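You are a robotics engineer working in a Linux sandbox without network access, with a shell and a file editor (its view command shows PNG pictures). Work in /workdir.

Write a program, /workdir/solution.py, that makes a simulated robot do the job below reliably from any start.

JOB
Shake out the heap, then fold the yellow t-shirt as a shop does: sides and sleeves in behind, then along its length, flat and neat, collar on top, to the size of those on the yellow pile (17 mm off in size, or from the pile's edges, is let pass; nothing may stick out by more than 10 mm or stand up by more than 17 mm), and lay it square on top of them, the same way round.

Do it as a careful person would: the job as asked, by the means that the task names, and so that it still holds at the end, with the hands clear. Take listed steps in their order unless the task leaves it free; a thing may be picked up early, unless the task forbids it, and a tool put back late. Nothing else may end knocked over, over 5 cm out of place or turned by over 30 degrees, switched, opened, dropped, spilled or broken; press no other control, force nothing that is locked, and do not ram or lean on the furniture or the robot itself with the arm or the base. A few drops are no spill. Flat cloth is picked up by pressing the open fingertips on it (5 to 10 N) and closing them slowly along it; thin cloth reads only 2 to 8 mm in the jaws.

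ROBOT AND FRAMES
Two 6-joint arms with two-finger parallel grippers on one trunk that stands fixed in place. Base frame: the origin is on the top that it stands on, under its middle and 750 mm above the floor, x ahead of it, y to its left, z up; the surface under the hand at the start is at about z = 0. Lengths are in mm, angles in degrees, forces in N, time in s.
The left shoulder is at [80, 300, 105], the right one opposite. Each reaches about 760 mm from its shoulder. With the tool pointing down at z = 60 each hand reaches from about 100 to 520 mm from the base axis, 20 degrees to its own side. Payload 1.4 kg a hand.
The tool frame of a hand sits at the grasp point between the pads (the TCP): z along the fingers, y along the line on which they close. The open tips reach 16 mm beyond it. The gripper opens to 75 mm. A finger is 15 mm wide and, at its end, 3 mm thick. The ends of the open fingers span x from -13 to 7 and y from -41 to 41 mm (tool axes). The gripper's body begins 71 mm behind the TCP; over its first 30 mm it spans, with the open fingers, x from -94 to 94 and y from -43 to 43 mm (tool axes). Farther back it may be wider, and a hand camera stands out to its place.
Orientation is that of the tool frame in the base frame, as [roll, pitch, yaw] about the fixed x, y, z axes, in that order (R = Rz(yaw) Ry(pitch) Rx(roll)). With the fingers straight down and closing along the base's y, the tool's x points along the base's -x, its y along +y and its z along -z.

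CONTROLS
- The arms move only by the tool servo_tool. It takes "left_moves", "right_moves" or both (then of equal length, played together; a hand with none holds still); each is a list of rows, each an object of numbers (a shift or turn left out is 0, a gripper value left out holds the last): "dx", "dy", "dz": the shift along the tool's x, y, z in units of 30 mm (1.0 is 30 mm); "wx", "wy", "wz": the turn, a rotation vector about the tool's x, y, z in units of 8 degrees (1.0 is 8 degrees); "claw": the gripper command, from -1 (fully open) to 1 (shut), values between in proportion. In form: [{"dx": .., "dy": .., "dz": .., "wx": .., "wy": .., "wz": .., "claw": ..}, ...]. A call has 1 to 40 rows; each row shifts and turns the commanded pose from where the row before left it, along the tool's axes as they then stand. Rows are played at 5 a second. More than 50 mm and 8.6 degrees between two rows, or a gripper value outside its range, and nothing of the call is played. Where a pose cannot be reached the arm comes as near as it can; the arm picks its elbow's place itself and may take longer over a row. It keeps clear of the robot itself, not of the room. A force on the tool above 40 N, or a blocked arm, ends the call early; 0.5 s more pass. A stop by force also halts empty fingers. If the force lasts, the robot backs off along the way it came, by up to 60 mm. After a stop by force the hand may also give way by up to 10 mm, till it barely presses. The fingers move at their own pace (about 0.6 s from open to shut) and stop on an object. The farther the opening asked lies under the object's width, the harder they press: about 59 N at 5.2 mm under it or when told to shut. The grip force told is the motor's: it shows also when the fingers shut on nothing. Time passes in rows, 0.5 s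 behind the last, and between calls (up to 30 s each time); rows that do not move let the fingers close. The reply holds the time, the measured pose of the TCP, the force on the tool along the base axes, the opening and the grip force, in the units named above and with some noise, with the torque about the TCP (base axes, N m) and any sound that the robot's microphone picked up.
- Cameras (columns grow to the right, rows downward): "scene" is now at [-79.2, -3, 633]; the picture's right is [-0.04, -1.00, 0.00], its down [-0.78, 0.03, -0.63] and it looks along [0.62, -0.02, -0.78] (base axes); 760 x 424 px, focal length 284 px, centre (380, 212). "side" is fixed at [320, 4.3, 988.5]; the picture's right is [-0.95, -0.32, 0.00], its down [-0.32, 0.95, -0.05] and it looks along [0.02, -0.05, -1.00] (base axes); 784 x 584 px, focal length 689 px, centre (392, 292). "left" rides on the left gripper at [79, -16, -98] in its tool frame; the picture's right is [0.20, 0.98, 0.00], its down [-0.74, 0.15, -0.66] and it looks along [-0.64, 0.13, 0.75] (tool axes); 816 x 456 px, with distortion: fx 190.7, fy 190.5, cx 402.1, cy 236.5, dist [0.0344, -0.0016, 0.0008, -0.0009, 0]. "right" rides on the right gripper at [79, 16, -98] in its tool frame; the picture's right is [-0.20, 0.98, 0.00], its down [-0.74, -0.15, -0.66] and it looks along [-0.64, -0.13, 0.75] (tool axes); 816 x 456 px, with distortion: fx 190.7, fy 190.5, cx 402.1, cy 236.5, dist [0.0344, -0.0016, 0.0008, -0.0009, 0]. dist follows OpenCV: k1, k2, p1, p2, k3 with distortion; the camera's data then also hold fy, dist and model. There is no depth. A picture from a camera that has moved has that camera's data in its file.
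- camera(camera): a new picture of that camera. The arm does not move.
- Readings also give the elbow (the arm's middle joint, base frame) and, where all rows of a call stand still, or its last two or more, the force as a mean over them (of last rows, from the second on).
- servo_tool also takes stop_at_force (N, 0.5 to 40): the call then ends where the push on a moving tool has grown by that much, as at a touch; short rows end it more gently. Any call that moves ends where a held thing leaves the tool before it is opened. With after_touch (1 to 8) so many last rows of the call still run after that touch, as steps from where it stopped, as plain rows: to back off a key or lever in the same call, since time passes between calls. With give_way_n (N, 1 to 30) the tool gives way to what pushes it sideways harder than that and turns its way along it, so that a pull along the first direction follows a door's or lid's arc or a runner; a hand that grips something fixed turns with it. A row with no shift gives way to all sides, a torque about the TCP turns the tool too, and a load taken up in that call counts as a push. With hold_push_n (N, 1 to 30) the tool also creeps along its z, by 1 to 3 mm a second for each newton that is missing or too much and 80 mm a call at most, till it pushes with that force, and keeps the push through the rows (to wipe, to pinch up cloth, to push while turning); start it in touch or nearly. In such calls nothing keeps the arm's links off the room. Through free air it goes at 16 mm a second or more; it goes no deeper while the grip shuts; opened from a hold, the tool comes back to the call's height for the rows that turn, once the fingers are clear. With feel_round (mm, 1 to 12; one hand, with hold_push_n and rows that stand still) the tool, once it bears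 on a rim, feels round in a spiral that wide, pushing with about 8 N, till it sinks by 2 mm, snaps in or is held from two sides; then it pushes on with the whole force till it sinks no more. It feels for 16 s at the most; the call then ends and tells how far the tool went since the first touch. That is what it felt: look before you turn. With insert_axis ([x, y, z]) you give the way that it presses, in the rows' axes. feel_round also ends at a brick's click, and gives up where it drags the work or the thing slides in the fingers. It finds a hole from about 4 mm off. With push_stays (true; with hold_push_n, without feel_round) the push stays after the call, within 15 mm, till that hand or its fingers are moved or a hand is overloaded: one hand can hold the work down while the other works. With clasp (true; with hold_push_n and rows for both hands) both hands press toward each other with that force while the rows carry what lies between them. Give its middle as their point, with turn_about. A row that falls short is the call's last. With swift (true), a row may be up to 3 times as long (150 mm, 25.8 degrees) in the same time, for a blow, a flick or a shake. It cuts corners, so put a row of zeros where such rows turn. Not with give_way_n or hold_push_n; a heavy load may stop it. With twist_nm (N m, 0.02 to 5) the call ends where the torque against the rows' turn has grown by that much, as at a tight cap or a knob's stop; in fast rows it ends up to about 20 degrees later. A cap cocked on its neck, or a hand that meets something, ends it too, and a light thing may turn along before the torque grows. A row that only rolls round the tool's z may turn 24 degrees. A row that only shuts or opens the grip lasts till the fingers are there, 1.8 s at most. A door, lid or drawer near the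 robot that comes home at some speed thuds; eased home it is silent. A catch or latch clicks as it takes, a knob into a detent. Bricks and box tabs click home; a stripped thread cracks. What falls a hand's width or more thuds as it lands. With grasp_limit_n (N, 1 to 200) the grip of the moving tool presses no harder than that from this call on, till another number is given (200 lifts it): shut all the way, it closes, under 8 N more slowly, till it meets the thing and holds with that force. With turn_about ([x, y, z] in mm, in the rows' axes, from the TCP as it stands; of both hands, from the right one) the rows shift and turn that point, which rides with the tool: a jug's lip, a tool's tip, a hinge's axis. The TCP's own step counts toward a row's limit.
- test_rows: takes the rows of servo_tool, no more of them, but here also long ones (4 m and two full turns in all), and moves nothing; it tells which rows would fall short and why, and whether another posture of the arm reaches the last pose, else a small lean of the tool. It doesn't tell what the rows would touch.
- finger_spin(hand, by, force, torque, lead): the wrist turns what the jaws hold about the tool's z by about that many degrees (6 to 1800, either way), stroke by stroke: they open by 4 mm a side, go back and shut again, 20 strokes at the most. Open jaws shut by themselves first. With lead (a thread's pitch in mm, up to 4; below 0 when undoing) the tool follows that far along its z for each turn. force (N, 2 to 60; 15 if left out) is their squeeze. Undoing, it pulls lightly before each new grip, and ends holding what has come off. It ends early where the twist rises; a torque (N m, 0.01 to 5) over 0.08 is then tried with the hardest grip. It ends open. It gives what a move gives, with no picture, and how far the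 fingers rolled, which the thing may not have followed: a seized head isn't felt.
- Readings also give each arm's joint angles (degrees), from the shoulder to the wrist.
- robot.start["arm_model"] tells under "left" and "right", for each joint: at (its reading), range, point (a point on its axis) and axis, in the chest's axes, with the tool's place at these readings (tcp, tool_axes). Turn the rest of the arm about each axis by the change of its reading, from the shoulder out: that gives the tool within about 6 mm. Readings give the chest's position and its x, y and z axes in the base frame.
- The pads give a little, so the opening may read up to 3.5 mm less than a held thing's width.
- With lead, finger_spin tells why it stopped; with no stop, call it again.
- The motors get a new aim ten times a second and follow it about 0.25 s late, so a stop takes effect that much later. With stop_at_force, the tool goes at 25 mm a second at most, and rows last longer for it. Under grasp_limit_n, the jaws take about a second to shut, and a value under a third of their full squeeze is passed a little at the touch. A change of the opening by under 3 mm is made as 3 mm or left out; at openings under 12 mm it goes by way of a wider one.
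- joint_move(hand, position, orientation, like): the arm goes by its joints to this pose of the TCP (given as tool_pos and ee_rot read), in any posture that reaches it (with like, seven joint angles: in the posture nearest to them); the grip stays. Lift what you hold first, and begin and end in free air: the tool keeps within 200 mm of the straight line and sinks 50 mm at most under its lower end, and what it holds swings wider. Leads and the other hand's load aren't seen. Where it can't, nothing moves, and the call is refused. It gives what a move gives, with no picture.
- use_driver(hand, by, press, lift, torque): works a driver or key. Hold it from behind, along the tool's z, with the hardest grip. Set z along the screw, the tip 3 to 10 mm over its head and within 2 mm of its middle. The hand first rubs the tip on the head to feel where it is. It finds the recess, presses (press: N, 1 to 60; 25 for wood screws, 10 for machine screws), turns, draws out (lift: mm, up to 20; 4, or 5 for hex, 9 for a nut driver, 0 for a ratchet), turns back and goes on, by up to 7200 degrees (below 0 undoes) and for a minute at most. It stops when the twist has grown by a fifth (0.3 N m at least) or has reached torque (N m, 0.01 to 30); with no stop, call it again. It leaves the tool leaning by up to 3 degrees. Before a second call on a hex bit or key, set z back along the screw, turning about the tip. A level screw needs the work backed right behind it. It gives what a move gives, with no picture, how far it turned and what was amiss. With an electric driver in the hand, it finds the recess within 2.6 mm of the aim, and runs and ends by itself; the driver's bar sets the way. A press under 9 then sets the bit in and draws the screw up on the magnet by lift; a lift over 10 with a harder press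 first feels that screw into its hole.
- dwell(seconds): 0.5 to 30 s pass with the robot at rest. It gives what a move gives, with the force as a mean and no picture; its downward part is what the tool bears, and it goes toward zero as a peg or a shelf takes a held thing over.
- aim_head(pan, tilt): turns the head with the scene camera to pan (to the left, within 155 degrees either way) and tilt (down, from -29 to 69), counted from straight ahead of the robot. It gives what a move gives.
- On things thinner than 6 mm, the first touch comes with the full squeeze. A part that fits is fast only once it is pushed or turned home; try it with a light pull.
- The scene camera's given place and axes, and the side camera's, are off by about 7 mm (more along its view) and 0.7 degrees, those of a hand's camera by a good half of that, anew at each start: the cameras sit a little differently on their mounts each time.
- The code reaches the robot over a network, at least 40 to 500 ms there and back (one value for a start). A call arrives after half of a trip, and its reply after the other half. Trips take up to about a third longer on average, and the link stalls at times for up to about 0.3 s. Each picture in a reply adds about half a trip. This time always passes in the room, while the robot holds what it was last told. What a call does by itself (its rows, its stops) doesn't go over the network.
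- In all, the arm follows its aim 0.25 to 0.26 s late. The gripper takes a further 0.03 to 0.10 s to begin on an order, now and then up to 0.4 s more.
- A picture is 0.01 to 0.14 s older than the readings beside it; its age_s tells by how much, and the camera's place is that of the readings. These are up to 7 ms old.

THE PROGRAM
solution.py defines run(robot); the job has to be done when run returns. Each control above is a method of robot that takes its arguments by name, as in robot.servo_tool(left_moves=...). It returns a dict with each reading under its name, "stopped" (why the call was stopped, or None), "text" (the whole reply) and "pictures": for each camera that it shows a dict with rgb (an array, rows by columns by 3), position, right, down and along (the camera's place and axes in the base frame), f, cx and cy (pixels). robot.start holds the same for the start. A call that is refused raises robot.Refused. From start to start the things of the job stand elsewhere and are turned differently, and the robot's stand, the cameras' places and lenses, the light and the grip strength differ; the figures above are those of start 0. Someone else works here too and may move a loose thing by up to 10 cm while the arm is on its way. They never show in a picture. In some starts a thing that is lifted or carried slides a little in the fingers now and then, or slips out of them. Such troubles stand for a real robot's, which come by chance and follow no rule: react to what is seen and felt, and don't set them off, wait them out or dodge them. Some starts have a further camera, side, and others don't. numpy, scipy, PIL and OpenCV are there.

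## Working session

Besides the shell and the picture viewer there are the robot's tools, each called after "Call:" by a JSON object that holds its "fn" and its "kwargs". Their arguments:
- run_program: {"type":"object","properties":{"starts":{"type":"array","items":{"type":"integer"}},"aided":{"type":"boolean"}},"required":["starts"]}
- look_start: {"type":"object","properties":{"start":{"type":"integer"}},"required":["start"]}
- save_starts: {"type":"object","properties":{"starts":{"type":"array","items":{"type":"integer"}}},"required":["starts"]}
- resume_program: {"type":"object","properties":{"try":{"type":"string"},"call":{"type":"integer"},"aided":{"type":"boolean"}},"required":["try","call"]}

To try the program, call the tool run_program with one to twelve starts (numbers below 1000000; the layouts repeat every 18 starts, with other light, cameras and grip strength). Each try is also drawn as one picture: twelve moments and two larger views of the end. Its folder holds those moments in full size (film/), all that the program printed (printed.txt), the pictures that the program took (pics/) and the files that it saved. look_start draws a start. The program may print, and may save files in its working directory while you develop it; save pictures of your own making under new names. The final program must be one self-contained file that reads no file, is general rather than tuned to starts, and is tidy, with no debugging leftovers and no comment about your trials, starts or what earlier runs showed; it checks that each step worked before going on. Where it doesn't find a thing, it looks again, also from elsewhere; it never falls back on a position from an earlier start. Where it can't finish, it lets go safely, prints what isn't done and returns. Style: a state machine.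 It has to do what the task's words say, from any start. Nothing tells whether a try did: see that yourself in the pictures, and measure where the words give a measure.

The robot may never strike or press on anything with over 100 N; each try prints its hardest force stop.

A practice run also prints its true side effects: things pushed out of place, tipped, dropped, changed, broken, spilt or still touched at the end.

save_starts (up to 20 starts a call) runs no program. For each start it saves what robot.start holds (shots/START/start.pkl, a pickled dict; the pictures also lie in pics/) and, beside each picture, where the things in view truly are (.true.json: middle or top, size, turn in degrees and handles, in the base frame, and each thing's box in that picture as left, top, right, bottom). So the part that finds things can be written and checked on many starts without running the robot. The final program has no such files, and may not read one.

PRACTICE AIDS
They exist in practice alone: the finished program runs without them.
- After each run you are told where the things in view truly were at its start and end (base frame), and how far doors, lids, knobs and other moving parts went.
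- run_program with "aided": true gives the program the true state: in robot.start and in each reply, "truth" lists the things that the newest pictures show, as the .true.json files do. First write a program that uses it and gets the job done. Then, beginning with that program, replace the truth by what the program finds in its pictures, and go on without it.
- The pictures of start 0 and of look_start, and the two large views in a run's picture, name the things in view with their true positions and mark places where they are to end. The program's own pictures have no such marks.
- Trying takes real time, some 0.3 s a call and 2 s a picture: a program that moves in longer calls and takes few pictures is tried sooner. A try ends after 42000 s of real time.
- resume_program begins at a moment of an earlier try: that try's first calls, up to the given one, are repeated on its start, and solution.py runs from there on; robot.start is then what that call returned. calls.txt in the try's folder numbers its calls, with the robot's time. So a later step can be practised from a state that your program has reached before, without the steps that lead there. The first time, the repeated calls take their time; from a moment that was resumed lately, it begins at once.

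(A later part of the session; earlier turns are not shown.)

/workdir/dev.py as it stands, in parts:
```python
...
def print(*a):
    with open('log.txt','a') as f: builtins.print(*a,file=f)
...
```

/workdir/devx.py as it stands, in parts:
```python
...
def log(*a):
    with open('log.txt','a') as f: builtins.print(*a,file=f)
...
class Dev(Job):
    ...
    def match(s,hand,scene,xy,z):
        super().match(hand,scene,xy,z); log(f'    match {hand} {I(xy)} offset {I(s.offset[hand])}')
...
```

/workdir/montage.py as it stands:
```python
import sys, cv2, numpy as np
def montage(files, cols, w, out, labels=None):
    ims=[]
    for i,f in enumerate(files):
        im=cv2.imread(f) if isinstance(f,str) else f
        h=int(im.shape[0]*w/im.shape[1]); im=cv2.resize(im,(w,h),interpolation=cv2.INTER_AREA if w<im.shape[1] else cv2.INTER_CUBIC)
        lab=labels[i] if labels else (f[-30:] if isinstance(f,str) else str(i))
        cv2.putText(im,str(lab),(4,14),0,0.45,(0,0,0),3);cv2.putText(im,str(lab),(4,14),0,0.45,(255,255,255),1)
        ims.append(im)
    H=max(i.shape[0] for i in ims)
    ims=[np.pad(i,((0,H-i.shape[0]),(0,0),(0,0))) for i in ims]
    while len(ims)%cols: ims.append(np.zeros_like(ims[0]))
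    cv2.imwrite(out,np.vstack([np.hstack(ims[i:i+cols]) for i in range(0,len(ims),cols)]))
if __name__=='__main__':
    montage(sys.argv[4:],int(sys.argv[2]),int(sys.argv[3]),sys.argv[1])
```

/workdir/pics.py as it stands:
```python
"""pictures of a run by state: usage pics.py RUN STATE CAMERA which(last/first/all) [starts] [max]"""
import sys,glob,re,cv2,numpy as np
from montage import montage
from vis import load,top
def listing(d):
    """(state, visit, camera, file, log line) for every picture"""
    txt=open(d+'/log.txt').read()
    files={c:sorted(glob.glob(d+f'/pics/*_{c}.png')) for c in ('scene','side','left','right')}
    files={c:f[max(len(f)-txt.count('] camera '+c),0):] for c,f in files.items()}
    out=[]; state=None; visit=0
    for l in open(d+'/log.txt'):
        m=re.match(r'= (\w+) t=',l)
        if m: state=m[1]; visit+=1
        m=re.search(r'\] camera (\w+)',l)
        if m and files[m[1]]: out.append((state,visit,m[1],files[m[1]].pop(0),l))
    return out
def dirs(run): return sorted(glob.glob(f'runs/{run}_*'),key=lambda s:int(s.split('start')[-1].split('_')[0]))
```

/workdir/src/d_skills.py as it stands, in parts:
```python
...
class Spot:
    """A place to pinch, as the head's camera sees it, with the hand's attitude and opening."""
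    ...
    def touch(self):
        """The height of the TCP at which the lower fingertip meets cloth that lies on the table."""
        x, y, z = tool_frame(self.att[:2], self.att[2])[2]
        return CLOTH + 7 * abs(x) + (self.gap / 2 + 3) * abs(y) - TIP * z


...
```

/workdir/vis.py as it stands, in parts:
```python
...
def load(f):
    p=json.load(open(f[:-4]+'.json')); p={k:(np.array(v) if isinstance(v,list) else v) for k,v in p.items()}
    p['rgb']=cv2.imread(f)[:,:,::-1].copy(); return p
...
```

View /workdir/v/b.png

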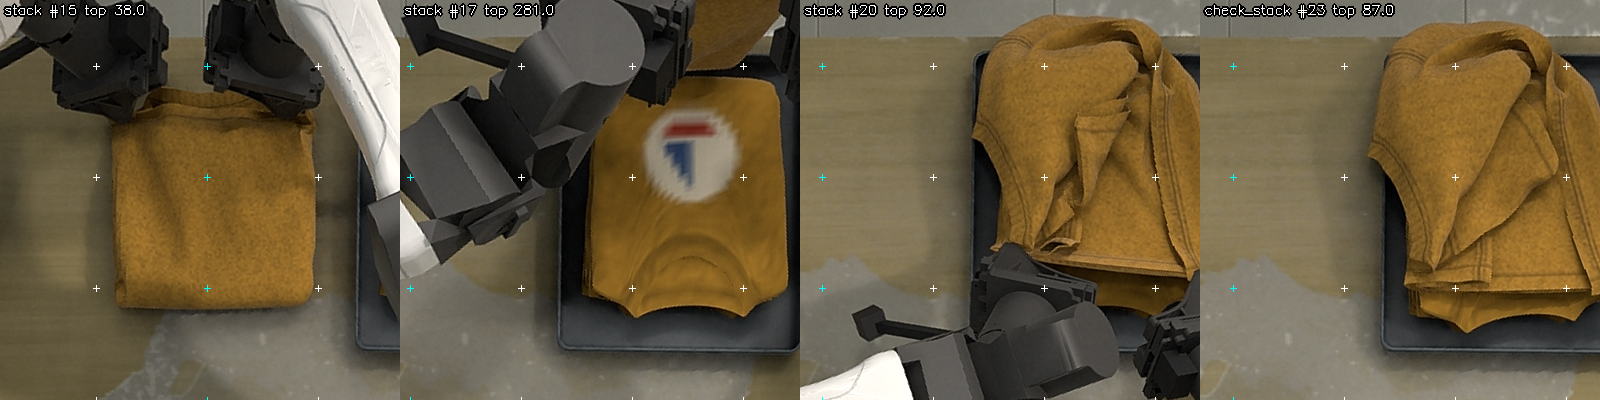

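View /workdir/v/a.png

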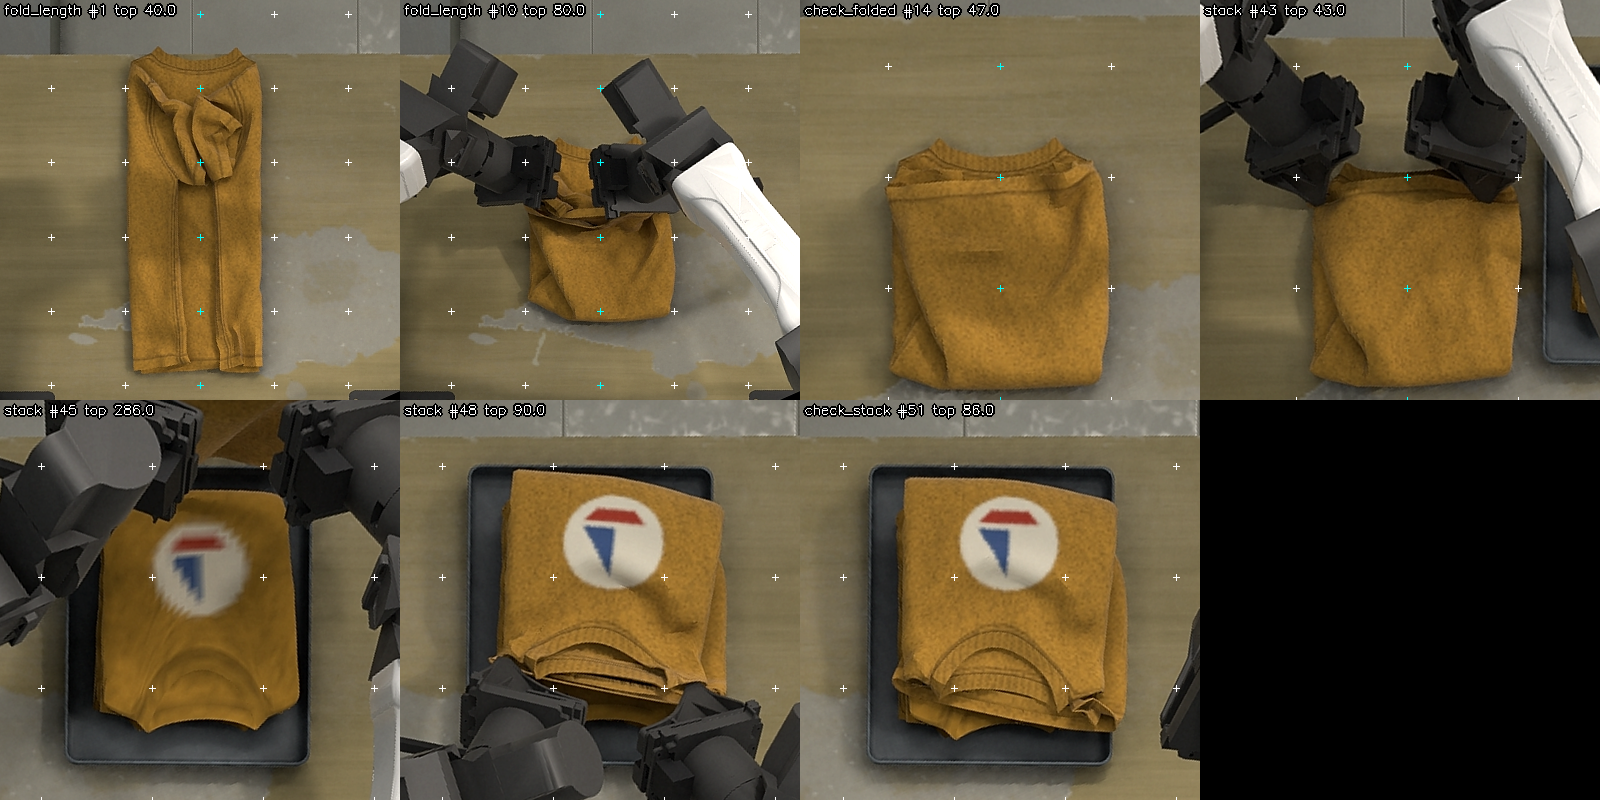

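```bash
cd /workdir && cat > hangv.py <<'E'
"""hangv.py RUN starts : pictures taken during stack"""
import sys; from pics import *
ims=[];lab=[]
for d in dirs(sys.argv[1]):
    n=int(d.split('start')[-1].split('_')[0])
    if len(sys.argv)>2 and str(n) not in sys.argv[2].split(','): continue
    L=listing(d); v=max(e[1] for e in L if e[0]=='stack'); S=[e for e in L if e[1]==v]
    sc=[e for e in S if e[2]=='scene']; sd=[e for e in S if e[2]=='side']; cs=[e for e in L if e[0]=='check_stack']
    def raw(e,b): return np.clip(load(e[3])['rgb'][b[0]:b[1],b[2]:b[3],::-1]*1.3,0,255).astype(np.uint8)
    def tp(e):
        m=re.search(r'n(\[.*?\]) open \S+ top (\S+)',e[4]); y=eval(m[1])[1]
        return np.clip(top(load(e[3]),(200,580),(y-190,y+190),55,1.0)*1.3,0,255).astype(np.uint8)
    ims+=[raw(sc[-2],(0,300,230,530)),tp(sd[-2]),tp([e for e in cs if e[2]=='side'][0]),raw([e for e in cs if e[2]=='left'][0],(0,260,270,530))]
    lab+=[f'{n} '+re.search(r'\[\[.*',sc[-2][4])[0][:30],'','','']
montage(ims,4,330,'v/a.png',lab)
E
python hangv.py 055 145,148,149,150,151; for n in 145 148 149 150 151; do echo $n; awk '/^= stack/{p=1} p' runs/055_start$n/log.txt | grep -E "camera side|g[0-9]\.[0-9]/" | tail -8 | cut -c1-210 | head -6; done
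```

```text
145
 #122 [2438s t=237.8]    | l21 [245,-143,284] e[0,-2,-1] a[56,-25,-100] F[1,6,-5] g3.4/16 | r21 [254,-317,285] e[0,2,0] a[75,29,99] F[1,2,0] g3.6/12
 #125 [2459s t=] camera side  [[323,-348,144],[310,-127,128],[290,-193,100],[288,-228,120]] n[273,-256,65] open 0.12 top 298.0
 #126 [2507s t=244.7]    | l17 [438,-135,89] e[-1,-5,7] a[16,-27,-89] F[2,-5,3] g3.2/16 | r17 [447,-307,86] e[-1,1,4] a[10,25,96] F[0,0,1] g3.2/10
 #127 [2512s t=] camera side  [[363,-339,21],[381,-129,25],[306,-188,46],[332,-225,47]] n[260,-238,17] open 0.32 top 93.0
 #132 [2560s t=] camera side  [[363,-339,21],[381,-129,25],[306,-188,46],[332,-225,47]] n[259,-238,17] open 0.34 top 85.0
 #142 [2601s t=272.0]    | r2 [387,-333,26] e[1,-4,1] a[-1,16,3] F[2,-1,1] g5.4/47
148
 #219 [3962s t=391.8]    | l23 [262,-188,282] e[-2,-7,-3] a[56,-29,-102] F[0,8,-6] g6.0/26 | r23 [270,-336,285] e[0,11,0] a[77,25,97] F[-1,2,1] g5.0/50
 #222 [4031s t=] camera side  [[339,-342,126],[286,-213,103],[287,-273,158],[312,-318,205]] n[272,-270,97] open 0.11 top 289.0
 #223 [4246s t=397.6]    | l16 [454,-183,89] e[-1,-8,7] a[22,-35,-91] F[-7,7,-1] g5.5/50 | r16 [463,-332,88] e[3,9,6] a[10,25,94] F[-1,1,-1] g4.8/50
 #224 [4250s t=] camera side  [[366,-331,51],[315,-213,59],[371,-269,69],[413,-310,71]] n[308,-264,47] open 0.22 top 97.0
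 #229 [4353s t=] camera side  [[366,-330,51],[315,-213,59],[371,-268,69],[413,-310,72]] n[308,-263,47] open 0.25 top 94.0
 #239 [4460s t=420.4]    | r2 [393,-371,25] e[2,-2,0] a[-1,16,2] F[5,-2,0] g5.9/26
149
 #174 [2912s t=328.9]    | l22 [250,-146,285] e[-1,0,0] a[56,-25,-100] F[1,3,-4] g4.0/56 | r22 [253,-312,282] e[0,1,-3] a[72,30,91] F[1,2,-3] g3.2/55
 #177 [2929s t=] camera side  [[291,-332,112],[301,-146,104],[282,-167,124],[294,-277,145]] n[262,-225,76] open 0.11 top 293.0
 #178 [2973s t=335.5]    | l17 [436,-139,88] e[1,-4,6] a[16,-27,-89] F[-4,4,-1] g4.0/55 | r17 [438,-302,82] e[2,-1,0] a[10,25,96] F[1,-2,1] g3.2/55
 #179 [2978s t=] camera side  [[338,-346,20],[344,-115,49],[337,-145,50],[345,-292,54]] n[269,-217,51] open 0.29 top 90.0
 #184 [3028s t=] camera side  [[338,-344,21],[345,-115,49],[337,-146,50],[346,-291,55]] n[268,-212,52] open 0.31 top 88.0
 #194 [3077s t=361.6]    | r2 [371,-325,24] e[1,-5,0] a[-1,16,4] F[5,-2,1] g6.8/14
150
 #226 [4701s t=392.6]    | l4 [243,89,18] e[7,-5,8] a[30,-20,-85] F[0,1,4] g4.3/56 | r4 [300,-62,23] e[10,10,13] a[21,29,107] F[0,1,3] g6.7/25
 #227 [4897s t=398.6]    | l24 [234,-138,287] e[-1,-4,2] a[55,-27,-102] F[1,2,-1] g4.1/56 | r24 [253,-310,289] e[4,3,4] a[66,29,89] F[-1,1,1] g6.5/23
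 #230 [4961s t=] camera side  [[300,-309,120],[278,-114,116],[268,-177,162],[282,-266,209]] n[249,-254,97] open 0.13 top 301.0
 #231 [5109s t=404.7]    | l18 [429,-132,90] e[3,-4,8] a[14,-26,-91] F[5,-8,1] g4.1/56 | r18 [442,-303,84] e[1,4,2] a[5,25,94] F[-3,1,0] g6.0/21
 #232 [5113s t=] camera side  [[339,-310,47],[354,-129,15],[354,-173,59],[376,-263,66]] n[268,-250,47] open 0.29 top 94.0
 #237 [5200s t=] camera side  [[339,-310,47],[354,-128,15],[355,-173,58],[376,-263,66]] n[268,-251,47] open 0.32 top 92.0
151
 #210 [4782s t=395.7]    | l3 [318,90,30] e[7,-7,10] a[17,-32,-114] F[-1,1,4] g6.7/28 | r3 [293,-41,28] e[6,6,12] a[33,16,78] F[0,1,5] g4.2/58
 #211 [4991s t=401.2]    | l23 [258,-221,284] e[-1,1,-1] a[57,-35,-103] F[1,-6,2] g6.4/27 | r23 [258,-369,282] e[2,-3,-3] a[80,20,87] F[1,2,-3] g3.4/57
 #214 [5073s t=] camera side  [[325,-381,117],[304,-269,95],[303,-253,96],[290,-385,129]] n[285,-293,57] open 0.11 top 292.0
 #215 [5244s t=407.9]    | l17 [450,-226,93] e[-2,-4,11] a[25,-42,-93] F[-6,8,-2] g6.2/26 | r17 [449,-365,81] e[1,0,-1] a[16,23,93] F[-1,0,1] g3.1/58
 #216 [5253s t=] camera side  [[389,-379,7],[337,-258,50],[314,-259,55],[354,-404,31]] n[276,-268,46] open 0.27 top 94.0
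 #221 [5380s t=] camera side  [[388,-379,7],[340,-257,50],[320,-256,56],[353,-405,32]] n[279,-264,50] open 0.3 top 92.0
```

View /workdir/v/a.png

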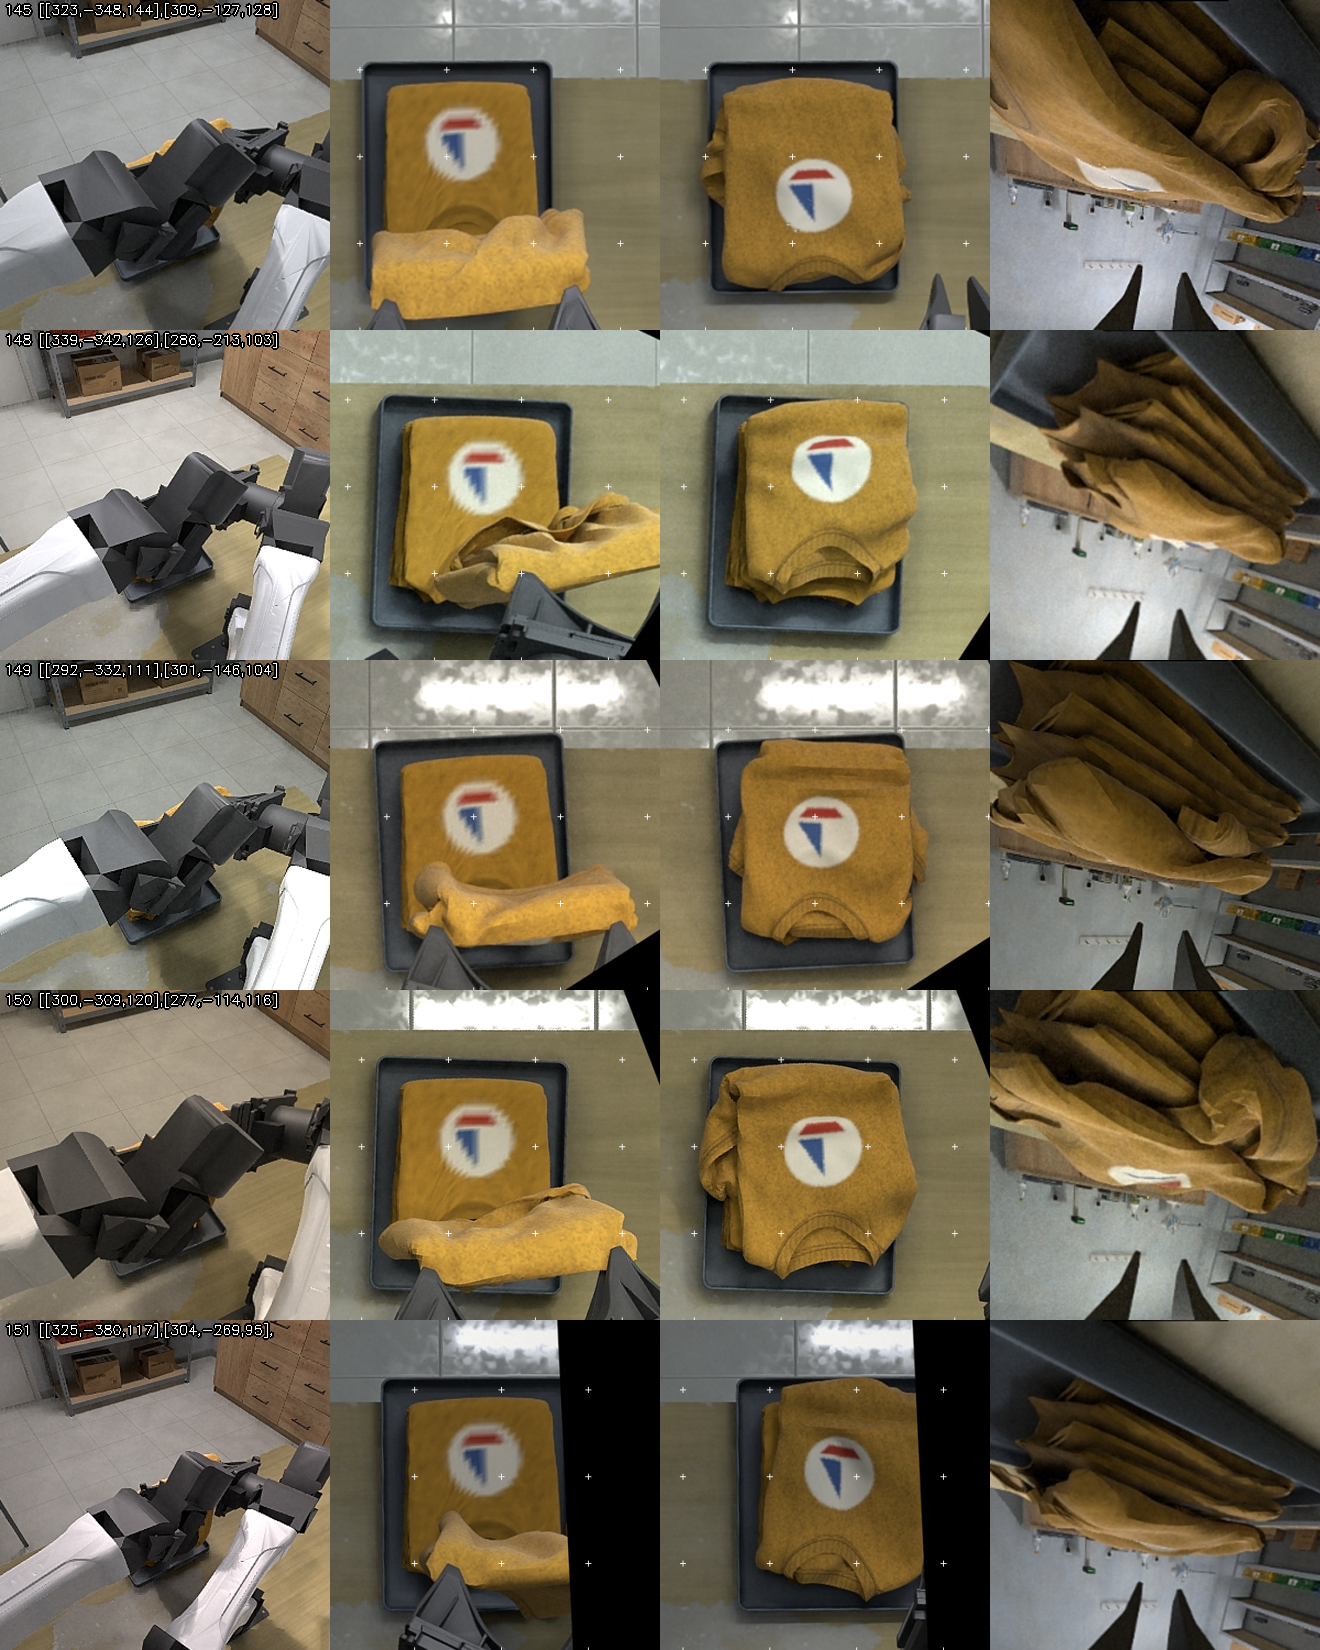

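```bash
cd /workdir && cat > touchz.py <<'E'
"""touchz.py RUN: contact height minus the predicted one, for each pinch"""
import sys; exec(open('/workdir/devx.py').read())
from pics import *
G={'hang':42,'trade':42,'take_hem':34,'fold_side':30,'fold_length':36,'stack':42}
for d in dirs(sys.argv[1]):
    L=open(d+'/log.txt').read().split('\n'); o={'l':[],'r':[]}; st=''
    for i,l in enumerate(L):
        m=re.match(r'= (\w+) t=',l)
        if m: st=m[1]
        if l.startswith('    match') and st in G and 'camera' not in L[i+1] and L[i+1].startswith(' #'):
            for h,p,e,a,F in re.findall(r'\| ([lr])\d+ (\[[-\d,]+\]) e(\[[-\d,]+\]) a(\[[-\d,]+\]) F(\[[-\d,]+\])',L[i+1]):
                p,e,a,F=map(eval,(p,e,a,F)); t=Spot((0,0),np.array(a,float),G[st]).touch()
                o[h].append(f"{st[:1] if st in('hang','trade') else {'take_hem':'H','fold_side':'S','fold_length':'L','stack':'F'}[st]}{p[2]-t:+.0f}"+('?' if F[2]<4 else ''))
    print(d[-3:],'l',' '.join(o['l'])); print('    r',' '.join(o['r']))
E
python touchz.py 055
```

```text
144 l h+0 H-4 S-3 S-4 S-4 S+1 L-4
    r h+2 H+1 S+3 S+3 S+4 S+0 L+2
145 l h-2 H-3 S-3 S+2 L-4 F-6
    r h+0 H-2 S-0 S-4 L-6 F-7
146 l h+0 H-2 S-5 S-1 L-8
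    r h+2 t+0 H-4 S+3 S-3 L-4
147 l h-1 t+0 H-2 H+1 S-5 S+1 L-5
    r h+0 t-1 H-4 H-2 S-2 S+2 L+2
148 l h+3 h-1 H-5 h-2 H-2 S-5 S+2 L-6 F-7
    r h+1 h+0 H+0 h+1 H+0 S+6 S-0 L+3 F+2
149 l h+2 H-4 S+2 S+5 L+3 F-1 F+0 F+0 F+0
    r h+1 t-2 H-3 S+4 S-1 L-1 F-4 F-4 F-4 F-4
150 l h-1 t-2 H-4 S-1 S-0 L-5 F-9
    r h+1 t+1 h-1 t-1 t-1 H-1 S+3 S-5 L-5 F-7
151 l h+6 H+3 h+4 t+1 H-1 S+1 S+3 S+5 L+3 L+3 F+2 F+2
    r h+3 H-2 t+0 H-1 S+3 S+3 S-1 L-1 L-0 F-1 F-1
152 l h+3 H-4 S-1 S+1 S+3 L-1 F-3 F-3 F-3 F-3
    r h+3 H-3 S+5 S+5 S-3 L-2 F-5 F-5 F-5 F-5
153 l h-1 H-5 S-5 S-1 L-8? L-9? F-12? F-11? F-11? F-11? F-11? F-11? F-11? F-11? F-11?
    r h-2 t+0 H-4 S+1 S-7 L-8? L-7? F-12? F-11? F-11? F-11? F-11? F-11? F-11? F-11? F-11?
154 l h+0 t+2 H+1 H+5 S-1 S+7 L+3
    r h+4 t+3 t+3 t+0 t-2 H+2 H+4 S+7 S+3 L+11
155 l h+1 H-3 S-6 S-1 L-11?
    r h+4 t+1 H-2 S+6 S+7 L+6
```

```bash
cd /workdir && cat > foldv.py <<'E'
import sys; from pics import *
st=sys.argv[2]; ims=[];lab=[]
for d in dirs(sys.argv[1]):
    n=int(d.split('start')[-1].split('_')[0])
    if len(sys.argv)>3 and str(n) not in sys.argv[3].split(','): continue
    L=[e for e in listing(d) if e[0]==st]
    for cam in ('left','right'):
        es=[e for e in L if e[2]==cam]
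        if es: ims.append(np.clip(load(es[0][3])['rgb'][60:400,200:620,::-1]*1.3,0,255).astype(np.uint8)); lab.append(f'{n} {cam}')
montage(ims,4,380,'v/a.png',lab)
E
python foldv.py 055 stack 145,149,153,148,151,152; for n in 144 149 152 153; do echo $n; awk '/^= stack/{p=1} p' runs/055_start$n/log.txt | grep -v ">>" | cut -c1-330 | sed -n '4,14p'; done
```

```text
144
=   fold end [-109, 70]
=   fold end [-103, -71]
 #146 [2487s t=248.7]    | l16 [288,67,63] e[1,-1,1] a[28,-23,-93] F[1,0,0] g43.2/0 | r16 [303,-62,64] e[-2,-2,2] a[28,30,99] F[-3,-2,0] g40.3/0
 #147 [2488s t=] camera left 
    match left [296, 72] offset [-9, -2]
 #148 [2488s t=] camera right 
    match right [310, -69] offset [-8, 20]
=   retry no clear way for the arm
 #149 [2491s t=253.1]    | l17 [329,321,227] e[-1,1,-3] a[26,2,4] F[-2,0,-3] g30.2/0 | r17 [329,-319,230] e[-1,1,0] a[26,-2,-4] F[-1,0,1] g30.4/0
= TROUBLE Blocked no clear way for the arm | line ['take', 'pinch', 'move']
 #150 [2491s t=254.3]    | l3 [328,321,294] e[-2,1,-1] a[34,2,4] F[2,-1,3] g30.2/0 | r3 [330,-320,293] e[0,0,-2] a[34,-2,-4] F[-1,1,-1] g30.4/0
149
=   fold end [-105, 81]
=   fold end [-108, -81]
 #145 [2651s t=268.6]    | l14 [307,96,65] e[0,1,3] a[28,-23,-92] F[0,0,2] g40.3/0 | r14 [307,-66,64] e[1,-1,2] a[24,27,101] F[2,3,0] g40.3/0
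 #146 [2651s t=] camera left 
    match left [295, 87] offset [0, -2]
 #147 [2652s t=] camera right 
    match right [305, -74] offset [-4, 6]
 #148 [2662s t=271.3]    | l5 [295,87,30] e[0,1,14] a[28,-23,-92] F[-7,4,16] g40.3/0 | r5 [302,-67,27] e[2,1,11] a[24,27,101] F[-6,-3,12] g40.3/0
 #149 [2674s t=272.7]   stopped in row 2 (left hand): the force on the tool passed its limit at 40 N (the readings are from after the stop); the commanded pose is now the measured one | l3 [295,86,26] e[1,0,10] a[28,-23,-92] F[0,0,1] g21.2/0 | r3 [302,-67,24] e[3,2,12] a[24,27,101] F[0,0,0] g21.6/0
=   retry a move ended short of its goal
 #150 [2726s t=281.5]    | l16 [328,318,228] e[-2,-2,-2] a[26,2,4] F[-3,-1,-4] g30.2/0 | r16 [330,-321,229] e[0,-1,-1] a[26,-2,-4] F[-3,1,-3] g30.6/0
152
=   fold end [-109, 89]
=   fold end [-114, -88]
 #122 [2407s t=239.4]    | l13 [294,89,64] e[0,0,2] a[27,-25,-95] F[3,-1,1] g43.0/0 | r13 [294,-81,63] e[0,-1,1] a[26,25,97] F[0,0,2] g42.0/0
 #123 [2407s t=] camera left 
    match left [299, 95] offset [2, 0]
 #124 [2408s t=] camera right 
    match right [296, -82] offset [-2, -4]
 #125 [2417s t=242.1]    | l5 [300,94,28] e[0,-1,11] a[27,-25,-95] F[-5,1,13] g43.0/0 | r5 [295,-85,26] e[1,1,9] a[26,25,97] F[-6,-4,12] g42.0/0
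 #126 [2491s t=248.6]    | l3 [306,89,24] e[6,-7,9] a[27,-25,-95] F[-1,0,2] g4.2/42 | r3 [298,-83,17] e[4,4,5] a[26,25,97] F[-2,2,2] g2.8/16
=   across [91, -94]
= TROUBLE Blocked no clear way for the arm | line ['move']
153
=   fold end [-109, 84]
=   fold end [-121, -82]
 #144 [2818s t=301.7]    | l15 [262,83,61] e[1,-1,-1] a[28,-23,-92] F[1,-2,2] g40.3/0 | r15 [268,-86,64] e[1,1,2] a[25,27,100] F[1,3,1] g41.4/0
 #145 [2819s t=] camera left 
    match left [253, 91] offset [4, 10]
 #146 [2819s t=] camera right 
    match right [252, -75] offset [3, -28]
 #147 [2823s t=304.8]    | l6 [258,101,19] e[1,-1,0] a[28,-23,-92] F[0,0,2] g40.3/0 | r6 [256,-102,19] e[1,1,1] a[25,27,100] F[0,-1,2] g41.4/0
 #148 [2838s t=307.1]    | l4 [260,101,13] e[4,-3,7] a[28,-23,-92] F[-2,2,4] g1.4/60 | r4 [254,-104,8] e[1,2,1] a[25,27,100] F[0,-1,0] g0.0/46
=   retry the fingers hold nothing
 #149 [2853s t=311.5]    | l16 [331,318,228] e[1,-2,-2] a[21,2,4] F[2,1,2] g30.4/0 | r16 [331,-318,230] e[1,2,0] a[26,-2,-4] F[-2,1,-2] g30.0/0
```

View /workdir/v/a.png

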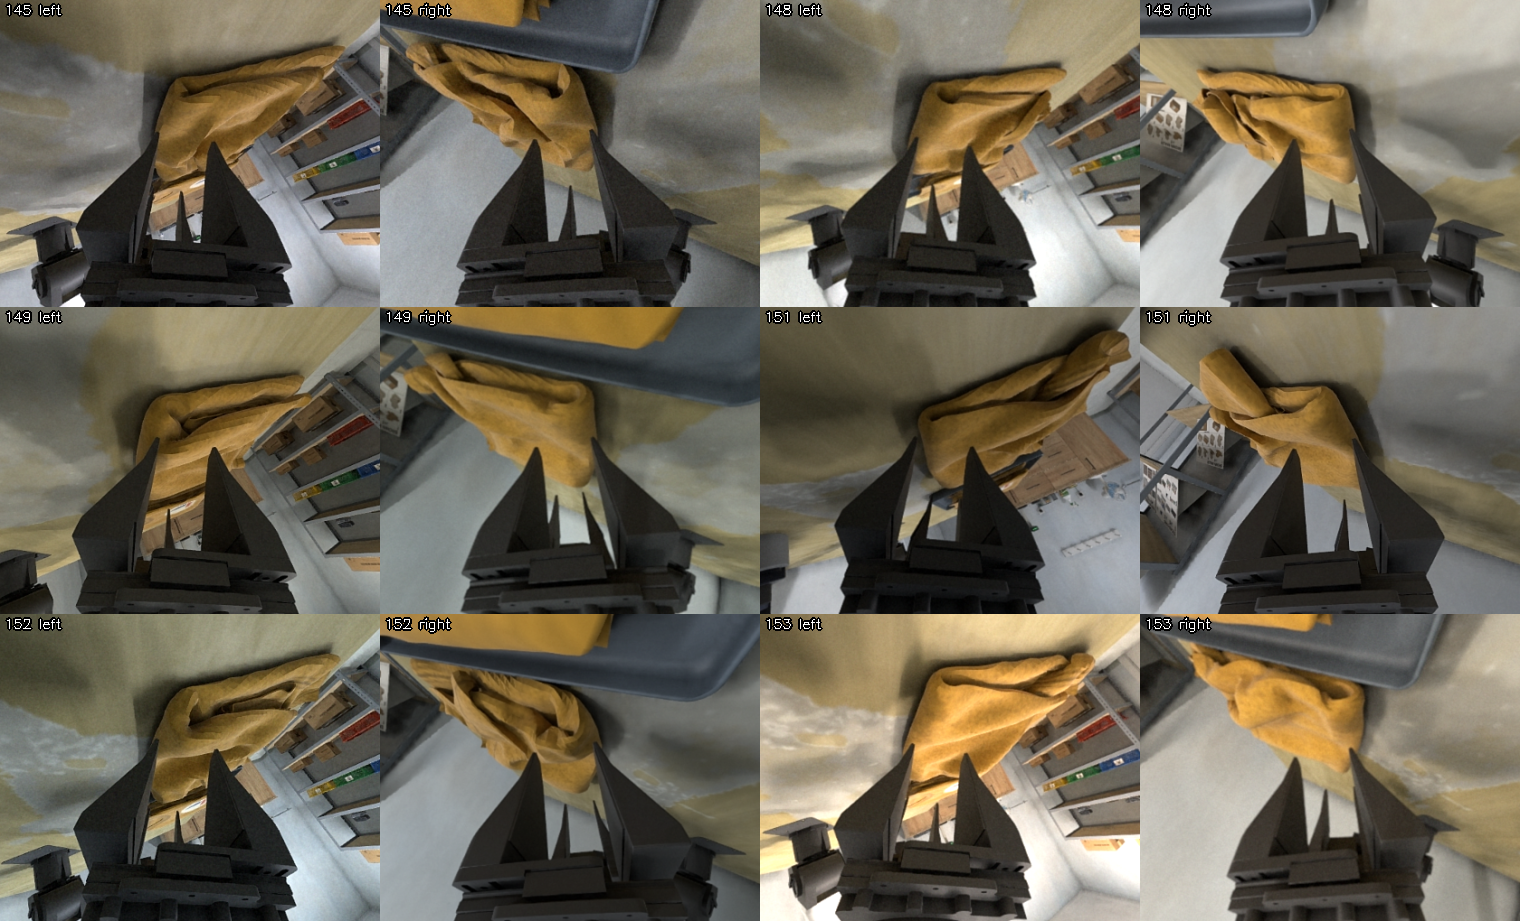

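```bash
cd /workdir && cat > foldv.py <<'E'
import sys; from pics import *
st=sys.argv[2]; ims=[];lab=[]; k=int(sys.argv[4]) if len(sys.argv)>4 else 0
box=eval(sys.argv[5]) if len(sys.argv)>5 else (60,400,200,620)
for run in sys.argv[1].split(','):
  for d in dirs(run):
    n=int(d.split('start')[-1].split('_')[0])
    if len(sys.argv)>3 and sys.argv[3] and str(n) not in sys.argv[3].split(','): continue
    L=[e for e in listing(d) if e[0]==st]
    for cam in ('left','right'):
        es=[e for e in L if e[2]==cam]
        if es: ims.append(np.clip(load(es[k][3])['rgb'][box[0]:box[1],box[2]:box[3],::-1]*1.35,0,255).astype(np.uint8)); lab.append(f'{n} {cam}')
montage(ims,4,380,'v/a.png',lab)
E
python foldv.py 054,055 stack 139,145,149,148,150,151 -1 "(110,310,290,530)"
```

```text
(no output)
```

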